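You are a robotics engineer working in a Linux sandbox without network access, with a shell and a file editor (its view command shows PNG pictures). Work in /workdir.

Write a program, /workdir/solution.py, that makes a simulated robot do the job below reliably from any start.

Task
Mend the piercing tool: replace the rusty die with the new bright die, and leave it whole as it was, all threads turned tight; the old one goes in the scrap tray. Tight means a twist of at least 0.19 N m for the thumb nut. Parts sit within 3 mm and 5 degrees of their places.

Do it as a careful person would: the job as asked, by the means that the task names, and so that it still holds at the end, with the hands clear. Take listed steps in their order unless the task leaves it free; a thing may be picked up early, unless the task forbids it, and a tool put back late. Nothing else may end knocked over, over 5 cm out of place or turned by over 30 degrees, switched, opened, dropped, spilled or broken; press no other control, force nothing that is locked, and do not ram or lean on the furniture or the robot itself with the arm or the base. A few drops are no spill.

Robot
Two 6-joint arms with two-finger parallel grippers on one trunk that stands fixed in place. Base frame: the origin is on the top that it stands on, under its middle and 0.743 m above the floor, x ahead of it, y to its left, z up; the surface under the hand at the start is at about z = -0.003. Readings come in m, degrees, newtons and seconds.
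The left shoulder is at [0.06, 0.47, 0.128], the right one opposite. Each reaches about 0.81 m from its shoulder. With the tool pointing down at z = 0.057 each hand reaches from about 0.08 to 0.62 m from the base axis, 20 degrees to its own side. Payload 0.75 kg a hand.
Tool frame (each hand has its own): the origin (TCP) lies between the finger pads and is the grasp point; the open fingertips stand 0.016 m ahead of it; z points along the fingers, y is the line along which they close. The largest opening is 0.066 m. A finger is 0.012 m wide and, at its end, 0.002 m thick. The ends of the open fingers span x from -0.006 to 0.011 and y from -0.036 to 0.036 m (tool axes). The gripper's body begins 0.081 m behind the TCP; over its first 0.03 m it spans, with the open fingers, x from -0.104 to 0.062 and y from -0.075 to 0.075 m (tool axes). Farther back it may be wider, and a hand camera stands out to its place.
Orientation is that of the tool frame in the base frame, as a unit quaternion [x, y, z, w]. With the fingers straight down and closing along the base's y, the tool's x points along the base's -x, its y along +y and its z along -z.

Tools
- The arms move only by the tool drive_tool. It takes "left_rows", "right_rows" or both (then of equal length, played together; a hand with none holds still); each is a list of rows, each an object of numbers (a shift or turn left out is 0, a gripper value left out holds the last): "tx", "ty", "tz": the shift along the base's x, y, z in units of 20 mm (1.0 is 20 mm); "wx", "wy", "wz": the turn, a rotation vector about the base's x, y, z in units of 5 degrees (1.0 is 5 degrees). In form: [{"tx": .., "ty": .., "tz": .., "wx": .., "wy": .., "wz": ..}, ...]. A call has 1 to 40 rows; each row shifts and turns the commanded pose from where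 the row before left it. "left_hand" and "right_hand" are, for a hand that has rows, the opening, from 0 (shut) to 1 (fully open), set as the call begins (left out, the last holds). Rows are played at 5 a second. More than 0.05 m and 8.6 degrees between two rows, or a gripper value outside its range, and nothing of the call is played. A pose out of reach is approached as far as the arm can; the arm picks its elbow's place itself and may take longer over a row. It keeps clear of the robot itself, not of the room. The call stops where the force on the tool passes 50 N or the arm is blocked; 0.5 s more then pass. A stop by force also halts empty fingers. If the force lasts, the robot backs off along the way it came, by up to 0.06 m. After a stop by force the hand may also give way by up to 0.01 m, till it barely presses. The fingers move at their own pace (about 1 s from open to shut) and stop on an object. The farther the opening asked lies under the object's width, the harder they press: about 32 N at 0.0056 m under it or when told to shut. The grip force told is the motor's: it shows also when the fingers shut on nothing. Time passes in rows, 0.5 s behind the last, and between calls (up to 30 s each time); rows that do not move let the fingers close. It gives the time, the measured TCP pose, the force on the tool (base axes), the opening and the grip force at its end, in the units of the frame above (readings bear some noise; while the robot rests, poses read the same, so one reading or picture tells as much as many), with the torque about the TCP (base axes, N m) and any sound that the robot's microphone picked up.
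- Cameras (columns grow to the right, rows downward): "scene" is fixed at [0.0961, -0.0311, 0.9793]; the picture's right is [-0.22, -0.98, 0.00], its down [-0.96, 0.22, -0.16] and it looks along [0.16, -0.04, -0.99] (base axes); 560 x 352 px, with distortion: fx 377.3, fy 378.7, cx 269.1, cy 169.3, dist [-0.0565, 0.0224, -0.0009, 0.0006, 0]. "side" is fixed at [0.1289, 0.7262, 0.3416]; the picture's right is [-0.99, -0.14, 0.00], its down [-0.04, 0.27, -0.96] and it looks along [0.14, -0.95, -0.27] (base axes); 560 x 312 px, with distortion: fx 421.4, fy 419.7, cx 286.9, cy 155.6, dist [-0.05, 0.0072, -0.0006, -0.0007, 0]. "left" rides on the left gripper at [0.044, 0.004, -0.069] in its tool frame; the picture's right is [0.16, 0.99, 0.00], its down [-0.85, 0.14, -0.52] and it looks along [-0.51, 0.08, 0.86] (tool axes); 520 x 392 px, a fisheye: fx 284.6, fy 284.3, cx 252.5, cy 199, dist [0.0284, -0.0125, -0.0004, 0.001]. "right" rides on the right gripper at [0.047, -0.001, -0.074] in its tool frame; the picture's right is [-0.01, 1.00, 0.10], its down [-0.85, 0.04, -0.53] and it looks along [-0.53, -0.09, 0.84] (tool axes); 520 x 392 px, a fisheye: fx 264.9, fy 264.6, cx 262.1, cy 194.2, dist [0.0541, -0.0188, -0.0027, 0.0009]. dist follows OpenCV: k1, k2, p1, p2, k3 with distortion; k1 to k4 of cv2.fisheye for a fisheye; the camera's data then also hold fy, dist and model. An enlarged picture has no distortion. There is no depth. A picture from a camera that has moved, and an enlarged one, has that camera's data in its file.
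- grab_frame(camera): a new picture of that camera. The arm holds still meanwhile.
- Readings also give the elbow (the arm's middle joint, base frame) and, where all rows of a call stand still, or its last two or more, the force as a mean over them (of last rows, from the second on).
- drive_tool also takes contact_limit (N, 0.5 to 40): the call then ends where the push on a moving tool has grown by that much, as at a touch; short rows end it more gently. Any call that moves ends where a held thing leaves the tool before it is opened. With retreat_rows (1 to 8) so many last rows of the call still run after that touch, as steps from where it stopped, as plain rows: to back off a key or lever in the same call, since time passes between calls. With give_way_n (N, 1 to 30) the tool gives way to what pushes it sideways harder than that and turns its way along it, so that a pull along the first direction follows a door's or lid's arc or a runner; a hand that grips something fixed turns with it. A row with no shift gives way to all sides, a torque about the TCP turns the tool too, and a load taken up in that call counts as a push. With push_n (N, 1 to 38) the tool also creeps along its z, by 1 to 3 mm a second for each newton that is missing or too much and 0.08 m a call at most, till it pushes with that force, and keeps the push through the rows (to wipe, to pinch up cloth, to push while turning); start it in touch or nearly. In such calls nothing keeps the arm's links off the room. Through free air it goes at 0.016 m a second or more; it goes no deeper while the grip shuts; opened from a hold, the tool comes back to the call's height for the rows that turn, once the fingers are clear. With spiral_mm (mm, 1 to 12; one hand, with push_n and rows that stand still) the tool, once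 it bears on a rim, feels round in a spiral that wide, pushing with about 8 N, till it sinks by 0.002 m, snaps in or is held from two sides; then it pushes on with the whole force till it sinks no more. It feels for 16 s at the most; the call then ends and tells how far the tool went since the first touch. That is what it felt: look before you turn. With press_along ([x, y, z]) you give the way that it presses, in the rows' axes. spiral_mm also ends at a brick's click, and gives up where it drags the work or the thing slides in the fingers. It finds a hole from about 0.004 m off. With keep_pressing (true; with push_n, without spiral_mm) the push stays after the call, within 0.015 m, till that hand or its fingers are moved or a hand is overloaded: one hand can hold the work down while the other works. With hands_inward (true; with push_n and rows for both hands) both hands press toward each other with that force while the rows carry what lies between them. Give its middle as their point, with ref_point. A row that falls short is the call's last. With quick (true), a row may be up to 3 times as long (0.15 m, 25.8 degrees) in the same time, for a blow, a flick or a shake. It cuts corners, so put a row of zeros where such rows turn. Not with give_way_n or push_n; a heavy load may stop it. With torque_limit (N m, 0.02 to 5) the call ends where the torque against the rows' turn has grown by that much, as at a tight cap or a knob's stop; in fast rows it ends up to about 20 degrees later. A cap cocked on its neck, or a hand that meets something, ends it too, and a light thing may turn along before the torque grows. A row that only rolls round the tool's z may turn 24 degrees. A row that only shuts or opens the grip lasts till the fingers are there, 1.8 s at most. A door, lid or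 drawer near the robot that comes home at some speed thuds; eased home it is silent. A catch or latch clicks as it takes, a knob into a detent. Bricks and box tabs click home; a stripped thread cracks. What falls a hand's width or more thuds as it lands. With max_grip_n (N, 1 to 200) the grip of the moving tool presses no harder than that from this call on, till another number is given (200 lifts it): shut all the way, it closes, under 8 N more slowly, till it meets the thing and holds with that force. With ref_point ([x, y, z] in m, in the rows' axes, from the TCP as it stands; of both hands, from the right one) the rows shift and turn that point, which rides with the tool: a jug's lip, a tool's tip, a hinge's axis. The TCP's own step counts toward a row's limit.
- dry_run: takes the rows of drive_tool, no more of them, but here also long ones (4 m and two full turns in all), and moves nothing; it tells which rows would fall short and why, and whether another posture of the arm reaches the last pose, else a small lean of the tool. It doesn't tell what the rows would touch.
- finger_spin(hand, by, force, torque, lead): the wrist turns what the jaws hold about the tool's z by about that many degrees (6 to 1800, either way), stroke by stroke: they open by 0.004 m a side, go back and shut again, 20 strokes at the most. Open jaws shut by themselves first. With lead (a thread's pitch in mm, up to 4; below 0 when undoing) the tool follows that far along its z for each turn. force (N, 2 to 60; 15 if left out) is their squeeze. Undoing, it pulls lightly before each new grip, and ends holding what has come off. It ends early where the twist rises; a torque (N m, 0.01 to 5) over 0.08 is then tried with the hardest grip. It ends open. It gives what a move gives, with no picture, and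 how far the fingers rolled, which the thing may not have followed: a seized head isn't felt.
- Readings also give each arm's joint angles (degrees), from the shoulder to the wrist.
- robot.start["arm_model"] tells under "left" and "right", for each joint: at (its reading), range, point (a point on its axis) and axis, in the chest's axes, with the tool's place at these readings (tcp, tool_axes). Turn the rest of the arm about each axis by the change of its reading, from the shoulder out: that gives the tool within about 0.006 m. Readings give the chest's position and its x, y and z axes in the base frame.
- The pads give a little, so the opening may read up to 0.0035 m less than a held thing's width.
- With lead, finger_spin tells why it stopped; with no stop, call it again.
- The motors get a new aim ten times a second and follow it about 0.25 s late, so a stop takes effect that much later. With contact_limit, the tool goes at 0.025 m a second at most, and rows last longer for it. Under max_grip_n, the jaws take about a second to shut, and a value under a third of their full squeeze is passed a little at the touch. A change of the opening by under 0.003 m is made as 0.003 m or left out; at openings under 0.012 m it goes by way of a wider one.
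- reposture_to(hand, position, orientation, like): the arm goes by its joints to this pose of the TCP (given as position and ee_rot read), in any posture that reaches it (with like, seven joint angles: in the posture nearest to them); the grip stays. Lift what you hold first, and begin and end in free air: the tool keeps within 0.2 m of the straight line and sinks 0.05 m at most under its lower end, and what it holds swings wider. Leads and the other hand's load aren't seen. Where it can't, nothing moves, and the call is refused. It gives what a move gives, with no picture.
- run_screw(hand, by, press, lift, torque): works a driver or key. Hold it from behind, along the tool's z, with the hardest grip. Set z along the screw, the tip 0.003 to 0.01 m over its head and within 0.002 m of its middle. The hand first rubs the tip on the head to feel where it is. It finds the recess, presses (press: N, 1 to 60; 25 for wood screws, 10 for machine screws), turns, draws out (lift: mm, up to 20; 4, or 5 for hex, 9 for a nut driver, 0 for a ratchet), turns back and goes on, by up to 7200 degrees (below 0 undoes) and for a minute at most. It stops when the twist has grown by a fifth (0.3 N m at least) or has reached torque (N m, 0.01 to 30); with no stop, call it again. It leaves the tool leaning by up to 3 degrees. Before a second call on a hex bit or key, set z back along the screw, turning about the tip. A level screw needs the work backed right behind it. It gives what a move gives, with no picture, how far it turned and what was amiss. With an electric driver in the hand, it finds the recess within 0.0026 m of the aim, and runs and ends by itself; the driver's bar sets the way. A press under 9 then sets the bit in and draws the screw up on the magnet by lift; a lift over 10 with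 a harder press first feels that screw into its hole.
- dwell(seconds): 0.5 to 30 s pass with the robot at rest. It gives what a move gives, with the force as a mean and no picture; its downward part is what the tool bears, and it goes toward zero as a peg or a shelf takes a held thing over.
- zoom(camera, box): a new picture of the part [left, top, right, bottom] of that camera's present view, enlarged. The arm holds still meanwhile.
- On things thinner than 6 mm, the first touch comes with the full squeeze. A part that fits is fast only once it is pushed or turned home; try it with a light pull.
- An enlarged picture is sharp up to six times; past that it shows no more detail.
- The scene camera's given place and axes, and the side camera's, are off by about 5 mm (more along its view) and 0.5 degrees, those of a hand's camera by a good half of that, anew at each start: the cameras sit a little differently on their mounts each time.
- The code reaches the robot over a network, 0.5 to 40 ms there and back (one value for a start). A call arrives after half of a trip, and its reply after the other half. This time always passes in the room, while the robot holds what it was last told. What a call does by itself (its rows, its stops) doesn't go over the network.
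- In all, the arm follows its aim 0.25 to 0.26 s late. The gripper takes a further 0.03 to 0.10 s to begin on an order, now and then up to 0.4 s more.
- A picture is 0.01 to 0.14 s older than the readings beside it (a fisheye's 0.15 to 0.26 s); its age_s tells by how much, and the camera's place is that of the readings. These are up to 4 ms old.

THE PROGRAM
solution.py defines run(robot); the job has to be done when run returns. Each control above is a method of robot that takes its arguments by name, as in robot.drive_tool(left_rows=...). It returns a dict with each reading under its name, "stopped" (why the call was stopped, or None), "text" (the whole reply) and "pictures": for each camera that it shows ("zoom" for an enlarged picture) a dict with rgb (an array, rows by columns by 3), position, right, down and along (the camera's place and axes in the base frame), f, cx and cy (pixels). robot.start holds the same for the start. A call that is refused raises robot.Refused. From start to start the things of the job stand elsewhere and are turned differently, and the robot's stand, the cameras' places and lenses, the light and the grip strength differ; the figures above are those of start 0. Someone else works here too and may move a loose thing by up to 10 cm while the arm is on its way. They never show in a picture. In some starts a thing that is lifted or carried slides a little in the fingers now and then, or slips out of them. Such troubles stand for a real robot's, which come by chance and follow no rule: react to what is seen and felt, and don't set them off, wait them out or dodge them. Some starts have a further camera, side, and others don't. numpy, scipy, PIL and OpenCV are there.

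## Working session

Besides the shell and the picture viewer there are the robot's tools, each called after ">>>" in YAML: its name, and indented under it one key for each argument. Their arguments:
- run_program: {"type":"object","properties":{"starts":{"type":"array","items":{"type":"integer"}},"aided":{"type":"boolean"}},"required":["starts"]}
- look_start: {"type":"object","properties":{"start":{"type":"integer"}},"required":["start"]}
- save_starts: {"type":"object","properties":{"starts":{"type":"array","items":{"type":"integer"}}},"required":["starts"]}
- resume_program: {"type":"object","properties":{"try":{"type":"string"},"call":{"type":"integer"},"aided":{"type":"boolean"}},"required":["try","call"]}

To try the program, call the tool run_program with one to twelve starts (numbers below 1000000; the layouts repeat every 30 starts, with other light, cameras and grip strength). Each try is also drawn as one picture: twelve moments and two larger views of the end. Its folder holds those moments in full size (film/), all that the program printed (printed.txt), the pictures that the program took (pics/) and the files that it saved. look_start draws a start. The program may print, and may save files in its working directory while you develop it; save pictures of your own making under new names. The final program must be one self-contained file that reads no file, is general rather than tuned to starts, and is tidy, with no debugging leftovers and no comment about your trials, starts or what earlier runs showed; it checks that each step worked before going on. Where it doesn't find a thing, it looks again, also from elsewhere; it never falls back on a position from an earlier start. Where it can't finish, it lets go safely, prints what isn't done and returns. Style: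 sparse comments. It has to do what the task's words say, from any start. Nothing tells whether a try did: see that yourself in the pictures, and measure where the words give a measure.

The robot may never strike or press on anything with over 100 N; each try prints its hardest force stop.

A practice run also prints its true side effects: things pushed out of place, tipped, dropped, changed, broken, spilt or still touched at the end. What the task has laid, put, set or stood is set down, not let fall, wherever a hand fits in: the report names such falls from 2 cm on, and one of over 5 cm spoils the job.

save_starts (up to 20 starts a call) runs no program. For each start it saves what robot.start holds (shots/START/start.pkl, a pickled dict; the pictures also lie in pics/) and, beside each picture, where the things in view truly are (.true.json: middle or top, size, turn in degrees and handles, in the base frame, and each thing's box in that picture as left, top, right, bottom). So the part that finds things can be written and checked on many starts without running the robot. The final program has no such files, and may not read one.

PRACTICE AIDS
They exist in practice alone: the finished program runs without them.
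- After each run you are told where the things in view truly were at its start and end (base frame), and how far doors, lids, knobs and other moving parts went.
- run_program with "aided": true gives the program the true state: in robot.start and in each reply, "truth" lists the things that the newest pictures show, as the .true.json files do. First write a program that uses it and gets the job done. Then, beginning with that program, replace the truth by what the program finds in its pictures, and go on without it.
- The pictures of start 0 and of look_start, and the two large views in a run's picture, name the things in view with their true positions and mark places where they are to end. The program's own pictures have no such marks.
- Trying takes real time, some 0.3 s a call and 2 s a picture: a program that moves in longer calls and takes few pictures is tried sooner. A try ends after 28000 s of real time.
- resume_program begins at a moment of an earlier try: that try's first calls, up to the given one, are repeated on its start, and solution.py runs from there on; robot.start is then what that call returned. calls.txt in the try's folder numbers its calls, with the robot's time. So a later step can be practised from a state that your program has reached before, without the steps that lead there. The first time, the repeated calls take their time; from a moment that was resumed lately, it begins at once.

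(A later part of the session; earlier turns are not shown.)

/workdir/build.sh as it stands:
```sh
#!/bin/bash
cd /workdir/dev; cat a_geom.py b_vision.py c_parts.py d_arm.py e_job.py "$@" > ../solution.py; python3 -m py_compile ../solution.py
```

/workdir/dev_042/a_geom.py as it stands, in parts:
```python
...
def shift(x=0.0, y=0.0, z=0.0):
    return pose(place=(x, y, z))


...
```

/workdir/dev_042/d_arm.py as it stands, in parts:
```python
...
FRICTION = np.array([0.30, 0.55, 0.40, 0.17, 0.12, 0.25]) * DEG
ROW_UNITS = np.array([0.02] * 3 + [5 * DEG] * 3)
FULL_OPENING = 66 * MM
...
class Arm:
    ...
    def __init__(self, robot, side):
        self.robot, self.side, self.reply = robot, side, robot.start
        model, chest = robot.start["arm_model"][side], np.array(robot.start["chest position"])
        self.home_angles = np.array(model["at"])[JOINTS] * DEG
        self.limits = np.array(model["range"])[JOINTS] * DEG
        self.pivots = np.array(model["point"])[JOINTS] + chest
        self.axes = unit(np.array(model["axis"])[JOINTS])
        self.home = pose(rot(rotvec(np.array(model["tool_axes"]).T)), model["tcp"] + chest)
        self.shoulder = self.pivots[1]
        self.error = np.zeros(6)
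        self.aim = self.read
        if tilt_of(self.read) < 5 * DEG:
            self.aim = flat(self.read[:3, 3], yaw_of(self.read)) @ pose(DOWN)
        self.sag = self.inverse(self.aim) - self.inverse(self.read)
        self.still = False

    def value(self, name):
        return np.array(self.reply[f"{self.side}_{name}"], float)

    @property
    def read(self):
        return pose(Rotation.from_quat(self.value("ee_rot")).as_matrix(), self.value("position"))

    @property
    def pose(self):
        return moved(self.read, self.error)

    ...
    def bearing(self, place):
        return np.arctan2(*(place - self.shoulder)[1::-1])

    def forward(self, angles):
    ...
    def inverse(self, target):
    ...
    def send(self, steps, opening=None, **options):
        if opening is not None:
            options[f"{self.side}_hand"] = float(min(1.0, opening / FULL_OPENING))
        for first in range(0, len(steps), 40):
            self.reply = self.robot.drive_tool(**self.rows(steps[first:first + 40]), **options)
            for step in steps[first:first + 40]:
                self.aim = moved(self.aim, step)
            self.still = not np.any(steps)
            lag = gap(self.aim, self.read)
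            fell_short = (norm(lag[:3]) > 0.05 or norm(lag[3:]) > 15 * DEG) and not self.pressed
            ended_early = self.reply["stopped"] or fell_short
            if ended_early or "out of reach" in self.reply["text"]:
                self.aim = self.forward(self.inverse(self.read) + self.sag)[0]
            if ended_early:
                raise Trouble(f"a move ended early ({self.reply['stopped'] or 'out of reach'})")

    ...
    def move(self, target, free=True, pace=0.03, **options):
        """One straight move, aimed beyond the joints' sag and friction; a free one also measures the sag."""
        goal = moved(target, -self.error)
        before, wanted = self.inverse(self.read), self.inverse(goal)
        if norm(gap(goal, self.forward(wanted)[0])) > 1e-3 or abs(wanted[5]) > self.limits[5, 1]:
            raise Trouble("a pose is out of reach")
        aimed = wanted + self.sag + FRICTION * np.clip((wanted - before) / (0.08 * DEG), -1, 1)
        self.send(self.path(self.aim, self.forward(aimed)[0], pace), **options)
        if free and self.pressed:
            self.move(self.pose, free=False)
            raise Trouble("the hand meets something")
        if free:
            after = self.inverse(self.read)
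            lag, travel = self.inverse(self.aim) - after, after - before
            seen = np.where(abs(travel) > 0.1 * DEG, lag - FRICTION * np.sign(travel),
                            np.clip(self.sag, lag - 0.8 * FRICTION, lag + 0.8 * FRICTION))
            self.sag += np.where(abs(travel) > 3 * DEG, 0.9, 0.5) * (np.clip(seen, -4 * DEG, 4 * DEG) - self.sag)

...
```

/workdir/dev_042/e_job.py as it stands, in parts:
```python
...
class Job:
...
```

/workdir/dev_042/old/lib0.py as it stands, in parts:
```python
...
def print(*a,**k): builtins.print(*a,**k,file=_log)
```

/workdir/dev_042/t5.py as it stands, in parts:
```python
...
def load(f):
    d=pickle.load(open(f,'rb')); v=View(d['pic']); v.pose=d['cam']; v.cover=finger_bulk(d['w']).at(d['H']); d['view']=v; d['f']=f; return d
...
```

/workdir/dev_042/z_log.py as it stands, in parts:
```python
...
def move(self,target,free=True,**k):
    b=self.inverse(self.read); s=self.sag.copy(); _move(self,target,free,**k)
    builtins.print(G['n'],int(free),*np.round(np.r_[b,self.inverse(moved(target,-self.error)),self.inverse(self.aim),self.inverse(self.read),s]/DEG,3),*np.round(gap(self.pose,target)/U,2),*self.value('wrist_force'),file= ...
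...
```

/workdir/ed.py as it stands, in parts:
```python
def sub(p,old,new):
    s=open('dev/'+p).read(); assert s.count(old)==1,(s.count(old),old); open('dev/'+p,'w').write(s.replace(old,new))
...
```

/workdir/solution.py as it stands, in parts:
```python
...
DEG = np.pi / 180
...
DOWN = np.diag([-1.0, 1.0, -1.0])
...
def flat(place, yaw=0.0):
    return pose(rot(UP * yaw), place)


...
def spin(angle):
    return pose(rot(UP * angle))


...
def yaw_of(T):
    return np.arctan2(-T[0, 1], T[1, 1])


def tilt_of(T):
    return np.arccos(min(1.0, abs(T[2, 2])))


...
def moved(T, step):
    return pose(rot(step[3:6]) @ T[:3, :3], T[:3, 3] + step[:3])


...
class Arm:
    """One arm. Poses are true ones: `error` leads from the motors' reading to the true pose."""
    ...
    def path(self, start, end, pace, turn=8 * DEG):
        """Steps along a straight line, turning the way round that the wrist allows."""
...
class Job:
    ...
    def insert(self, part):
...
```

```bash
cd /workdir && python3 - <<'E'
import numpy as np,glob,pickle,sys
sys.path.insert(0,'.')
from solution import *
np.set_printoptions(precision=1,suppress=True,linewidth=200,sign=' ')
for r in ('042_start240','035_start190'):
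    M=np.loadtxt(f'runs/{r}/moves.txt')
    for m in M[:3]:
        bf,w,ai,af,sg=m[2:32].reshape(5,6); print(r,int(m[0]),'q0',bf.round(0),'sag',sg,'miss',m[32:38])
T=[]
for f in glob.glob('shots/*/start.pkl'):
    class R: start=pickle.load(open(f,'rb'))
    for s in ('left','right'):
        A=Arm(R,s); T.append((tilt_of(A.read)/DEG,abs(A.sag).max()/DEG))
T=np.array(T); print(len(T),np.percentile(T[::2],[0,50,95,100],axis=0).T,np.percentile(T[1::2],[0,50,95,100],axis=0).T)
E
```

```text
042_start240 1 q0 [  64.   45.   19.    0.  117.   64.] sag [ 0.  -3.8  7.3 -0.  -4.7 -0. ] miss [-12.9   1.5 -16.5   0.2  -1.1  -0.1]
042_start240 2 q0 [11. -3. 89. -0. 96. 10.] sag [-0.1 -0.9  1.   0.1 -1.4 -0.1] miss [-0.9  1.1  2.   0.2 -0.5  0. ]
042_start240 5 q0 [  0. -28. 106.   0. 101.   0.] sag [-0.1 -0.5  1.1 -0.  -1.4 -0.2] miss [ 0.7 -0.1 -1.7 -0.1  0.5  0. ]
035_start190 1 q0 [  56.   48.   15.    0.  119.   56.] sag [ 0.  -5.4 10.5 -0.1 -6.5 -0. ] miss [-18.3   2.5 -27.5   0.1  -1.3   0.1]
035_start190 2 q0 [ 30.  -3.  80.  -0. 104.  30.] sag [-0.1 -0.6  0.7  0.2 -1.  -0.1] miss [-0.3  0.2  2.7  0.1 -0.7 -0.2]
035_start190 5 q0 [ -0. -28. 106.   0. 101.   0.] sag [-0.  -0.2  0.9  0.1 -0.9 -0.2] miss [-0.1 -0.6 -2.1  0.   0.6  0. ]
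258 [[  1.    1.3   1.5   1.6]
 [  1.2   2.2   7.8  11.1]] [[ 0.8  1.1  1.2  1.3]
 [ 0.6  1.2  1.4  1.6]]
```

```bash
cd /workdir && python3 - <<'E'
from ed import sub,between
sub('d_arm.py','''        self.aim = self.read
        if tilt_of(self.read) < 5 * DEG:
            self.aim = flat(self.read[:3, 3], yaw_of(self.read)) @ pose(DOWN)
        self.sag = self.inverse(self.aim) - self.inverse(self.read)
        self.still = False
''','''        self.still = False
        self.reckon(flat(self.read[:3, 3], yaw_of(self.read)) @ pose(DOWN) if tilt_of(self.read) < 5 * DEG else None)

    def reckon(self, aim=None):
        """Starts afresh from this commanded pose, or else from the resting one without its droop."""
        across = spin(self.bearing(self.read[:3, 3]))[:3, 1]
        self.aim = moved(self.read, np.r_[0, 0, 0, -DROOP * across]) if aim is None else aim
        self.sag = self.inverse(self.aim) - self.inverse(self.read)
''')
sub('d_arm.py','''                self.aim = self.forward(self.inverse(self.read) + self.sag)[0]
''','''                self.reckon()
''')
sub('d_arm.py','np.clip(seen, -4 * DEG, 4 * DEG)','np.clip(seen, -8 * DEG, 8 * DEG)')
sub('d_arm.py','''ROW_UNITS = ''','''DROOP = 1.3 * DEG
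ROW_UNITS = ''')
E
./build.sh; awk 'length>120{print FNR": "length}' solution.py
grep -v weak runs/043_start1110/log.txt | grep -c "find left thumb nut True"
python3 mont.py m1.png 2 0.9 $(ls runs/043_start1110/film/*.png | tail -1) $(ls runs/043_start1128/film/*.png | tail -1) $(ls runs/043_start1125/film/*.png | tail -1)
```

```text
18
```

View /workdir/m1.png

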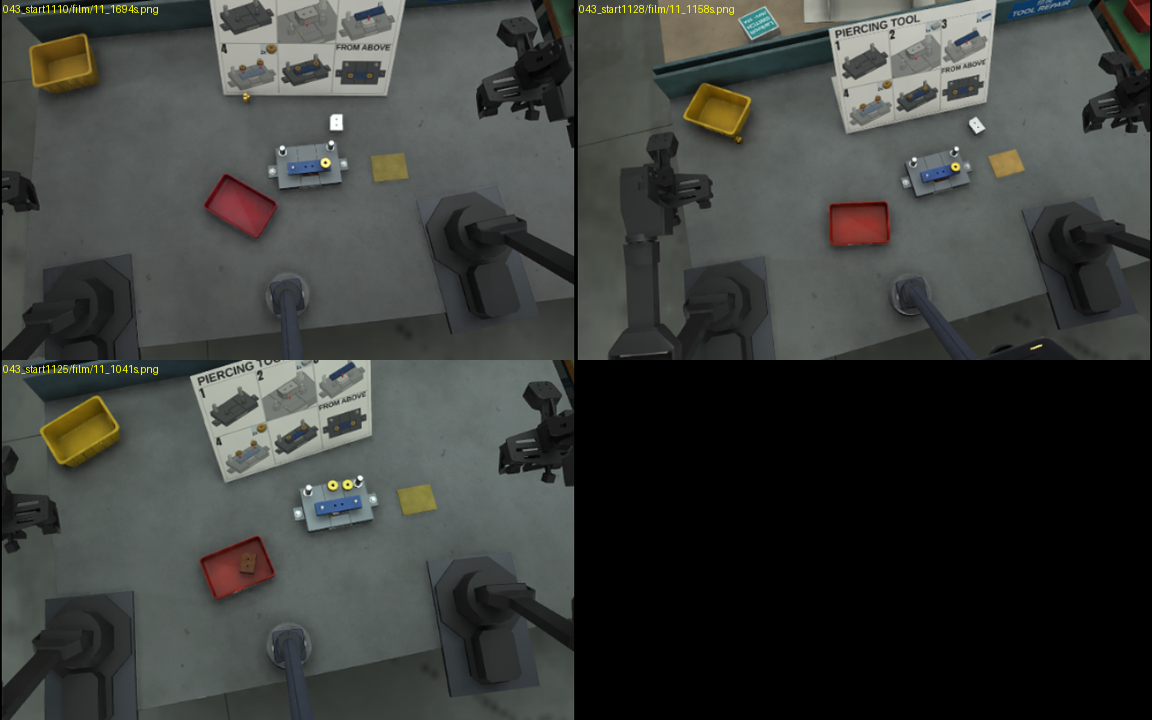

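```bash
cd /workdir && ./build.sh z_log.py
```

```text
(no output)
```

>>> run_program:
  starts: [218,227,255,267,1101,1116,1006,1096]
  aided: true

```text
start 218: the program ran to its end; ended at 741 s after 693 calls; force stops 0; side effects: none; picture: runs/044_start218/film.png
truly, at the start (base frame, m): bright die middle [0.134, -0.076, 0.003], turned 42.0 degrees; stripper plate middle [0.289, -0.121, 0.036], turned -86.0 degrees; thumb nut middle [0.286, -0.081, 0.05], turned 111.0 degrees; thumb nut middle [0.292, -0.162, 0.05], turned -86.0 degrees; rusty die middle [0.289, -0.121, 0.021], turned -86.0 degrees; scrap tray top [0.223, 0.127, -0.002], turned -83.0 degrees; scrap tray middle [0.223, 0.127, 0.008], turned -83.0 degrees; tool leaflet middle [0.592, -0.071, 0.125], turned -85.0 degrees
truly, at the end (base frame, m): bright die middle [0.289, -0.121, 0.021], turned -86.0 degrees; stripper plate middle [0.289, -0.121, 0.036], turned -85.0 degrees; thumb nut middle [0.286, -0.081, 0.05], turned -130.0 degrees; thumb nut middle [0.292, -0.162, 0.05], turned 1.0 degrees; rusty die middle [0.222, 0.113, 0.007], turned -108.0 degrees; scrap tray top [0.223, 0.127, -0.002], turned -83.0 degrees; scrap tray middle [0.223, 0.127, 0.008], turned -83.0 degrees
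Done: the bright die is fitted, both nuts are tight and the rusty die is in the scrap tray.

start 227: the program ran to its end; ended at 715 s after 704 calls; force stops 0; side effects: none; picture: runs/044_start227/film.png
truly, at the start (base frame, m): bright die middle [0.389, -0.23, 0.003], turned -43.0 degrees; stripper plate middle [0.211, -0.143, 0.037], turned -89.0 degrees; thumb nut middle [0.211, -0.102, 0.051], turned 29.0 degrees; thumb nut middle [0.212, -0.185, 0.051], turned -89.0 degrees; rusty die middle [0.211, -0.143, 0.021], turned -89.0 degrees; scrap tray top [0.151, 0.112, -0.002], turned -107.0 degrees; die bench bin middle [0.543, 0.439, 0.022], turned -120.0 degrees; tool leaflet middle [0.568, -0.13, 0.117], turned -92.0 degrees
truly, at the end (base frame, m): bright die middle [0.211, -0.143, 0.021], turned -89.0 degrees; stripper plate middle [0.211, -0.143, 0.037], turned -89.0 degrees; thumb nut middle [0.211, -0.102, 0.051], turned -169.0 degrees; thumb nut middle [0.212, -0.185, 0.051], turned 46.0 degrees; rusty die middle [0.15, 0.09, 0.007], turned -99.0 degrees; scrap tray top [0.151, 0.113, -0.002], turned -107.0 degrees; die bench bin middle [0.543, 0.439, 0.022], turned -120.0 degrees; scrap tray middle [0.151, 0.113, 0.009], turned -107.0 degrees
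Done: the bright die is fitted, both nuts are tight and the rusty die is in the scrap tray.

start 255: the program ran to its end; ended at 790 s after 782 calls; force stops 0; side effects: none; picture: runs/044_start255/film.png
truly, at the start (base frame, m): bright die middle [0.426, -0.286, 0.002], turned -58.0 degrees; stripper plate middle [0.32, -0.156, 0.036], turned -85.0 degrees; thumb nut middle [0.316, -0.115, 0.052], turned 33.0 degrees; thumb nut middle [0.323, -0.198, 0.052], turned 46.0 degrees; rusty die middle [0.32, -0.156, 0.021], turned -85.0 degrees; scrap tray top [0.197, 0.103, -0.004], turned -73.0 degrees; scrap tray middle [0.197, 0.103, 0.007], turned -73.0 degrees; tool leaflet middle [0.549, -0.074, 0.121], turned -78.0 degrees
truly, at the end (base frame, m): bright die middle [0.32, -0.156, 0.021], turned -85.0 degrees; stripper plate middle [0.32, -0.156, 0.036], turned -85.0 degrees; thumb nut middle [0.316, -0.115, 0.05], turned 80.0 degrees; thumb nut middle [0.323, -0.198, 0.05], turned 97.0 degrees; rusty die middle [0.206, 0.085, 0.006], turned -103.0 degrees; scrap tray top [0.197, 0.103, -0.004], turned -73.0 degrees; die bench bin middle [0.589, 0.476, 0.021], turned -61.0 degrees; scrap tray middle [0.197, 0.103, 0.007], turned -73.0 degrees
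Done: the bright die is fitted, both nuts are tight and the rusty die is in the scrap tray.

start 267: the program ran to its end; ended at 779 s after 739 calls; force stops 0; side effects: none; picture: runs/044_start267/film.png
truly, at the start (base frame, m): bright die middle [0.017, -0.134, 0.004], turned 149.0 degrees; stripper plate middle [0.154, -0.06, 0.037], turned -93.0 degrees; thumb nut middle [0.156, -0.02, 0.05], turned -93.0 degrees; thumb nut middle [0.152, -0.099, 0.052], turned -35.0 degrees; rusty die middle [0.154, -0.06, 0.022], turned -93.0 degrees; scrap tray top [0.179, 0.195, -0.001], turned -100.0 degrees; tool leaflet middle [0.351, -0.094, 0.118], turned -88.0 degrees; scrap tray middle [0.179, 0.195, 0.009], turned -100.0 degrees
truly, at the end (base frame, m): bright die middle [0.154, -0.059, 0.022], turned -93.0 degrees; stripper plate middle [0.154, -0.06, 0.037], turned -93.0 degrees; thumb nut middle [0.156, -0.02, 0.05], turned 57.0 degrees; thumb nut middle [0.152, -0.099, 0.05], turned 135.0 degrees; rusty die middle [0.179, 0.19, 0.008], turned -100.0 degrees; scrap tray top [0.181, 0.198, -0.001], turned -100.0 degrees; die bench bin middle [0.52, 0.484, 0.024], turned -83.0 degrees; scrap tray middle [0.181, 0.198, 0.009], turned -100.0 degrees; tool leaflet middle [0.351, -0.094, 0.118], turned -88.0 degrees
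Done: the bright die is fitted, both nuts are tight and the rusty die is in the scrap tray.

start 1101: the program ran to its end; ended at 679 s after 651 calls; force stops 0; side effects: none; picture: runs/044_start1101/film.png
truly, at the start (base frame, m): bright die middle [0.036, -0.178, 0.004], turned 27.0 degrees; stripper plate middle [0.203, -0.21, 0.038], turned -97.0 degrees; thumb nut middle [0.208, -0.17, 0.052], turned 176.0 degrees; thumb nut middle [0.198, -0.251, 0.051], turned -97.0 degrees; rusty die middle [0.203, -0.21, 0.022], turned -97.0 degrees; scrap tray top [0.268, 0.057, -0.001], turned -111.0 degrees; die bench bin middle [0.599, 0.324, 0.026], turned -52.0 degrees; tool leaflet middle [0.556, -0.243, 0.123], turned -97.0 degrees
truly, at the end (base frame, m): bright die middle [0.203, -0.21, 0.022], turned -97.0 degrees; stripper plate middle [0.203, -0.21, 0.038], turned -97.0 degrees; thumb nut middle [0.208, -0.17, 0.051], turned -111.0 degrees; thumb nut middle [0.198, -0.251, 0.051], turned -56.0 degrees; rusty die middle [0.263, 0.048, 0.008], turned -111.0 degrees; scrap tray top [0.268, 0.057, -0.001], turned -111.0 degrees; tool leaflet middle [0.556, -0.243, 0.123], turned -97.0 degrees
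Done: the bright die is fitted, both nuts are tight and the rusty die is in the scrap tray.

start 1116: the program ran to its end; ended at 692 s after 686 calls; force stops 0; side effects: none; picture: runs/044_start1116/film.png
truly, at the start (base frame, m): bright die middle [0.254, -0.463, 0.001], turned -16.0 degrees; stripper plate middle [0.306, -0.149, 0.034], turned -87.0 degrees; thumb nut middle [0.304, -0.109, 0.05], turned 131.0 degrees; thumb nut middle [0.308, -0.189, 0.05], turned 160.0 degrees; rusty die middle [0.306, -0.149, 0.019], turned -87.0 degrees; scrap tray top [0.286, 0.109, -0.004], turned -117.0 degrees; die bench bin middle [0.601, 0.475, 0.02], turned -89.0 degrees; tool leaflet middle [0.55, -0.177, 0.125], turned -75.0 degrees
truly, at the end (base frame, m): bright die middle [0.306, -0.149, 0.019], turned -87.0 degrees; stripper plate middle [0.306, -0.149, 0.034], turned -87.0 degrees; thumb nut middle [0.304, -0.109, 0.048], turned 22.0 degrees; thumb nut middle [0.308, -0.189, 0.048], turned 57.0 degrees; rusty die middle [0.279, 0.098, 0.005], turned -113.0 degrees; scrap tray top [0.286, 0.109, -0.004], turned -117.0 degrees; die bench bin middle [0.601, 0.475, 0.02], turned -89.0 degrees; scrap tray middle [0.286, 0.109, 0.007], turned -117.0 degrees; tool leaflet middle [0.55, -0.177, 0.125], turned -75.0 degrees
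Done: the bright die is fitted, both nuts are tight and the rusty die is in the scrap tray.

start 1006: the program ran to its end; ended at 773 s after 763 calls; force stops 0; side effects: none; picture: runs/044_start1006/film.png
truly, at the start (base frame, m): bright die middle [0.136, -0.305, 0.0], turned -55.0 degrees; stripper plate middle [0.226, -0.173, 0.034], turned -93.0 degrees; thumb nut middle [0.229, -0.132, 0.048], turned 104.0 degrees; thumb nut middle [0.224, -0.214, 0.049], turned -70.0 degrees; rusty die middle [0.226, -0.173, 0.018], turned -93.0 degrees; scrap tray top [0.219, 0.051, -0.005], turned -104.0 degrees; tool leaflet middle [0.445, -0.107, 0.133], turned -85.0 degrees; die bench bin middle [0.605, 0.401, 0.019], turned -48.0 degrees
truly, at the end (base frame, m): bright die middle [0.227, -0.173, 0.018], turned -93.0 degrees; stripper plate middle [0.227, -0.173, 0.033], turned -93.0 degrees; thumb nut middle [0.229, -0.132, 0.047], turned 0.0 degrees; thumb nut middle [0.224, -0.214, 0.047], turned 180.0 degrees; rusty die middle [0.217, 0.036, 0.005], turned -107.0 degrees; scrap tray top [0.219, 0.051, -0.005], turned -104.0 degrees
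Done: the bright die is fitted, both nuts are tight and the rusty die is in the scrap tray.

start 1096: the program ran to its end; ended at 690 s after 658 calls; force stops 0; side effects: none; picture: runs/044_start1096/film.png
truly, at the start (base frame, m): bright die middle [0.136, -0.305, 0.0], turned -55.0 degrees; stripper plate middle [0.226, -0.173, 0.034], turned -93.0 degrees; thumb nut middle [0.229, -0.132, 0.048], turned 104.0 degrees; thumb nut middle [0.224, -0.214, 0.049], turned -70.0 degrees; rusty die middle [0.226, -0.173, 0.018], turned -93.0 degrees; scrap tray top [0.219, 0.051, -0.005], turned -104.0 degrees; die bench bin middle [0.605, 0.401, 0.019], turned -48.0 degrees; tool leaflet middle [0.445, -0.107, 0.133], turned -85.0 degrees
truly, at the end (base frame, m): bright die middle [0.226, -0.173, 0.018], turned -93.0 degrees; stripper plate middle [0.227, -0.173, 0.033], turned -93.0 degrees; thumb nut middle [0.229, -0.132, 0.047], turned 13.0 degrees; thumb nut middle [0.224, -0.214, 0.047], turned 164.0 degrees; rusty die middle [0.215, 0.03, 0.005], turned -107.0 degrees; scrap tray top [0.219, 0.051, -0.005], turned -104.0 degrees
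Done: the bright die is fitted, both nuts are tight and the rusty die is in the scrap tray.
```

```bash
cd /workdir && ./build.sh; cp -r dev dev_044; grep -c "TEXT stopped" runs/044*/log.txt | tr '\n' ' '; echo; python3 dev/t34.py 044; grep -h TROUBLE runs/044*/log.txt | tr -s ' ' | cut -c1-130
cat > dev/z_stop.py <<'E'


_travel=Job.travel
def travel(self,target,**k):
    _travel(self,target,**k)
    self.arm.reckon(); log('reckon')
Job.travel=travel
E
```

```text
runs/044_start1006/log.txt:0 runs/044_start1096/log.txt:0 runs/044_start1101/log.txt:0 runs/044_start1116/log.txt:0 runs/044_start218/log.txt:0 runs/044_start227/log.txt:0 runs/044_start255/log.txt:0 runs/044_start267/log.txt:0 
 269 308 !! TROUBLE in take bright die : the bright die is not where it was | hand [ -9.1 -163.8 42.5] yaw -55.5 tilt 179.6 w 0.04
```

```bash
cd /workdir && cat > dev/z_stop.py <<'E'


_travel=Job.travel; _count=[0]
def travel(self,target,**k):
    _travel(self,target,**k); _count[0]+=1
    if _count[0]%3==1:
        with suppress(Trouble): self.arm.move(shift(-.02,0,.03)@self.arm.pose,contact_limit=.5); self.arm.move(shift(.02,0,-.025)@self.arm.pose,contact_limit=.5)
        _travel(self,target,**k)
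Job.travel=travel
E
./build.sh z_log.py z_stop.py
```

```text
(no output)
```

>>> run_program:
  starts: [218,267,1116,234]
  aided: true

```text
start 218: the program ran to its end; ended at 793 s after 752 calls; force stops 0; side effects: none; picture: runs/045_start218/film.png
truly, at the start (base frame, m): bright die middle [0.134, -0.076, 0.003], turned 42.0 degrees; stripper plate middle [0.289, -0.121, 0.036], turned -86.0 degrees; thumb nut middle [0.286, -0.081, 0.05], turned 111.0 degrees; thumb nut middle [0.292, -0.162, 0.05], turned -86.0 degrees; rusty die middle [0.289, -0.121, 0.021], turned -86.0 degrees; scrap tray top [0.223, 0.127, -0.002], turned -83.0 degrees; scrap tray middle [0.223, 0.127, 0.008], turned -83.0 degrees; tool leaflet middle [0.592, -0.071, 0.125], turned -85.0 degrees
truly, at the end (base frame, m): bright die middle [0.289, -0.121, 0.021], turned -85.0 degrees; stripper plate middle [0.289, -0.121, 0.036], turned -85.0 degrees; thumb nut middle [0.286, -0.081, 0.05], turned -153.0 degrees; thumb nut middle [0.292, -0.162, 0.05], turned 29.0 degrees; rusty die middle [0.216, 0.122, 0.015], turned -106.0 degrees; scrap tray top [0.218, 0.158, -0.002], turned -79.0 degrees; scrap tray middle [0.218, 0.158, 0.008], turned -79.0 degrees; die bench bin middle [0.61, 0.437, 0.025], turned -110.0 degrees
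Done: the bright die is fitted, both nuts are tight and the rusty die is in the scrap tray.

start 267: the program ran to its end; ended at 847 s after 795 calls; force stops 0; side effects: none; picture: runs/045_start267/film.png
truly, at the start (base frame, m): bright die middle [0.017, -0.134, 0.004], turned 149.0 degrees; stripper plate middle [0.154, -0.06, 0.037], turned -93.0 degrees; thumb nut middle [0.156, -0.02, 0.05], turned -93.0 degrees; thumb nut middle [0.152, -0.099, 0.052], turned -35.0 degrees; rusty die middle [0.154, -0.06, 0.022], turned -93.0 degrees; scrap tray top [0.179, 0.195, -0.001], turned -100.0 degrees; tool leaflet middle [0.351, -0.094, 0.118], turned -88.0 degrees; scrap tray middle [0.179, 0.195, 0.009], turned -100.0 degrees
truly, at the end (base frame, m): bright die middle [0.154, -0.059, 0.022], turned -93.0 degrees; stripper plate middle [0.154, -0.059, 0.037], turned -93.0 degrees; thumb nut middle [0.156, -0.02, 0.05], turned 89.0 degrees; thumb nut middle [0.152, -0.099, 0.05], turned 179.0 degrees; rusty die middle [0.179, 0.19, 0.008], turned -100.0 degrees; scrap tray top [0.18, 0.199, -0.001], turned -100.0 degrees; die bench bin middle [0.52, 0.484, 0.024], turned -83.0 degrees; scrap tray middle [0.18, 0.199, 0.009], turned -100.0 degrees; tool leaflet middle [0.351, -0.094, 0.118], turned -88.0 degrees
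Done: the bright die is fitted, both nuts are tight and the rusty die is in the scrap tray.

start 1116: the program ran to its end; ended at 798 s after 807 calls; force stops 0; side effects: none; picture: runs/045_start1116/film.png
truly, at the start (base frame, m): bright die middle [0.254, -0.463, 0.001], turned -16.0 degrees; stripper plate middle [0.306, -0.149, 0.034], turned -87.0 degrees; thumb nut middle [0.304, -0.109, 0.05], turned 131.0 degrees; thumb nut middle [0.308, -0.189, 0.05], turned 160.0 degrees; rusty die middle [0.306, -0.149, 0.019], turned -87.0 degrees; scrap tray top [0.286, 0.109, -0.004], turned -117.0 degrees; die bench bin middle [0.601, 0.475, 0.02], turned -89.0 degrees; tool leaflet middle [0.55, -0.177, 0.125], turned -75.0 degrees
truly, at the end (base frame, m): bright die middle [0.306, -0.149, 0.019], turned -87.0 degrees; stripper plate middle [0.306, -0.149, 0.034], turned -87.0 degrees; thumb nut middle [0.304, -0.109, 0.048], turned 40.0 degrees; thumb nut middle [0.308, -0.189, 0.048], turned 54.0 degrees; rusty die middle [0.279, 0.1, 0.005], turned -113.0 degrees; scrap tray top [0.286, 0.109, -0.004], turned -117.0 degrees; die bench bin middle [0.601, 0.475, 0.02], turned -89.0 degrees; scrap tray middle [0.286, 0.109, 0.007], turned -117.0 degrees; tool leaflet middle [0.55, -0.177, 0.125], turned -75.0 degrees
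Done: the bright die is fitted, both nuts are tight and the rusty die is in the scrap tray.

start 234: the program ran to its end; ended at 702 s after 685 calls; force stops 0; side effects: none; picture: runs/045_start234/film.png
truly, at the start (base frame, m): bright die middle [0.378, -0.243, 0.002], turned -110.0 degrees; stripper plate middle [0.321, -0.123, 0.036], turned -91.0 degrees; thumb nut middle [0.322, -0.081, 0.051], turned -91.0 degrees; thumb nut middle [0.32, -0.166, 0.051], turned -91.0 degrees; rusty die middle [0.321, -0.123, 0.02], turned -91.0 degrees; scrap tray top [0.38, 0.126, -0.004], turned -67.0 degrees; scrap tray middle [0.38, 0.126, 0.006], turned -67.0 degrees; tool leaflet middle [0.614, -0.235, 0.122], turned -78.0 degrees
truly, at the end (base frame, m): bright die middle [0.321, -0.123, 0.02], turned -91.0 degrees; stripper plate middle [0.322, -0.123, 0.036], turned -91.0 degrees; thumb nut middle [0.322, -0.081, 0.051], turned 173.0 degrees; thumb nut middle [0.32, -0.166, 0.051], turned 163.0 degrees; rusty die middle [0.378, 0.123, 0.005], turned -119.0 degrees; scrap tray top [0.38, 0.126, -0.004], turned -67.0 degrees; tool leaflet middle [0.614, -0.235, 0.122], turned -78.0 degrees; scrap tray middle [0.38, 0.126, 0.006], turned -67.0 degrees
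Done: the bright die is fitted, both nuts are tight and the rusty die is in the scrap tray.
```

```bash
cd /workdir && ./build.sh; grep -c "!! TEXT" runs/045*/log.txt | tr '\n' ' '; echo; grep -h "!! TEXT" runs/045*/log.txt | tr -s ' ' | cut -c1-150 | head -4; python3 dev/t34.py 045; grep -v weak runs/045_start218/log.txt | sed -n '/> scrap/,/> take bright/p' | tr -s ' ' | cut -c1-170 | head -30
```

```text
runs/045_start1116/log.txt:8 runs/045_start218/log.txt:8 runs/045_start234/log.txt:7 runs/045_start267/log.txt:7 
 16 16 !! TEXT stopped in row 1 (right hand): the force on the tool changed by as much as was asked; the commanded pose now lies on the row's line, as
 191 216 !! TEXT stopped in row 1 (right hand): the force on the tool changed by as much as was asked; the commanded pose now lies on the row's line, 
 250 266 !! TEXT stopped in row 1 (right hand): the force on the tool changed by as much as was asked; the commanded pose now lies on the row's line, 
 297 308 !! TEXT stopped in row 1 (right hand): the force on the tool changed by as much as was asked; the commanded pose now lies on the row's line, 
045_start1116 #1 d[ 0.2 -0.2  0.2] s-1.6 p[ 1. -1.  2.] | #4 d[ 0.3  0.3 -0. ] s-1.4 p[ 2.  6.  9.] | #5 d[ 0.2  0.1 -0.2] s-1.4 p[-1.  4.  0.] | #6 d[ 0.   0.   0.1] s-1.7 p[-1.  3.  8.] | #7 d[ 0.1  0.2  0. ] s-1.4 p[ 1.  2.  3.]
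045_start218 #1 d[ 0.3 -0.1 -0. ] s-1.6 p[-0.  2. -1.] | #7 d[-0.3  0.2  0.2] s-1.5 p[-1. -0. -2.]
045_start234 #1 d[ 0.1 -0.3 -0.1] s-1.7 p[-0. -1.  0.] | #5 d[ 0.3 -0.2 -0.1] s-1.8 p[ 1.  1.  4.] | #6 d[ 0.2 -0.1 -0.2] s-1.6 p[-1.  4.  4.]
045_start267 #1 d[-0.   0.3 -0. ] s-1.6 p[-2.  4.  1.] | #5 d[ 0.  -0.5  0.1] s-1.7 p[-1.  2.  6.] | #6 d[ 0.2 -0.1 -0. ] s-1.5 p[-0. -1.  3.]
 271 311 > scrap rusty die
 273 312 sight rusty die True 0.89/173 h1.00 g3 0.1s [ 1.7 1.2 28.4] yaw -0.7 tilt 0.7 in hand [ 0.51 -0.09 24.06] [-0.48 0.27]
 274 312 choose rusty die [-244.2 -50.4 33.3] yaw 160.3 tilt 165.0 open 43
 276 314 !! TEXT stopped in row 7 (right hand): the held thing left the tool; the commanded pose is now the measured one ['stopped in row 7 (right hand): the held thing l
 276 316 !! TROUBLE in scrap rusty die : a move ended early (stopped in row 7 (right hand): the held thing left the tool; the commanded pose is now the measured one) | ha
 276 316 > recover 
 279 319 > take rusty die
 285 322 find rusty die True 0.87/193 h1.00 g1 0.0s [-171.7 -23.4 17.6] yaw -143.0 tilt 88.6
 286 322 choose rusty die [-160.7 -29.6 28.8] yaw 60.3 tilt 178.6 open 43
 289 334 sight rusty die True 0.64/151 h1.00 g236 1.0s [-173.2 -21. 19.6] yaw -138.7 tilt 88.6
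 293 340 settle 3 [ 0.19 0.74 0.33 -0.1 -0.06 0.03]
 295 342 make_room 
 297 344 settle 2 [ 0.05 -0.15 -1.17 -0.1 -0.07 -0.11]
 299 345 sight rusty die True 0.66/151 h1.00 g236 0.7s [-174.1 -20.4 17.9] yaw -160.6 tilt 89.0
 302 349 settle 3 [-0.59 -0.18 0.72 -0.06 0.16 0.12]
 304 351 shut 2 0.0184 32.5
 308 355 lift 8.6 of 10.0 [ 0.4 0.3 -4.9]
 308 355 > scrap rusty die
 310 356 sight rusty die False 0.57/88 h1.00 g28 0.2s [-172.2 -20.2 26.2] yaw -138.6 tilt 88.1 in hand [-0.4 13.42 10.23] [ 0.13 -57.29]
 310 356 !! TROUBLE in scrap rusty die : the rusty die cannot be made out in the fingers | hand [-161.4 -27.1 36.9] yaw 59.8 tilt 177.7 w 0.0184
 310 356 > recover 
 312 359 > scrap rusty die
 314 360 sight rusty die True 0.65/86 h1.00 g28 0.2s [-169.1 -20.9 83.8] yaw -128.6 tilt 87.2 in hand [-0.87 9.24 10.22] [ -0.04 -57.29]
 315 360 choose rusty die [-244.1 -50.7 35.5] yaw 160.3 tilt 165.0 open 28
 319 366 find_tray True [222.56 145.31 25. ] [108.79 142.75]
 320 366 choose rusty die [-245.3 -48.6 35.5] yaw 160.1 tilt 165.0 open 28
 323 368 !! TEXT stopped in row 1 (right hand): the force on the tool changed by as much as was asked; the commanded pose now lies on the row's line, as far along as the 
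 326 374 settle 1 [-2.2 -3.03 -1.13 0.02 0.22 0.19]
 334 380 lower 8 [ 0.7 0.97 2.47 0.39 -0.21 -0.09] [0.5 2.6 4.2]
 336 382 let_go 
```

```bash
cd /workdir && ls && ./build.sh && wc solution.py && python -c "import ast;ast.parse(open('solution.py').read())" && grep -n "open(\|truth\|print(" solution.py | head -40
```

```text
__pycache__
build.sh
dev
dev_020
dev_023
dev_024
dev_026
dev_029
dev_030
dev_038
dev_041
dev_042
dev_044
ed.py
fr.py
lg.sh
log.txt
m1.png
m2.png
mont.py
moves.txt
mv.py
pics
rep.py
rep2.py
runs
shots
solution.py
start0
summ.py
 1629  8834 74696 solution.py
1621:            print("Done: the bright die is fitted, both nuts are tight and the rusty die is in the scrap tray.")
1623:            print(f"Stopped: {trouble}. Not done: {'; '.join(name for name, _ in steps)}.")
```

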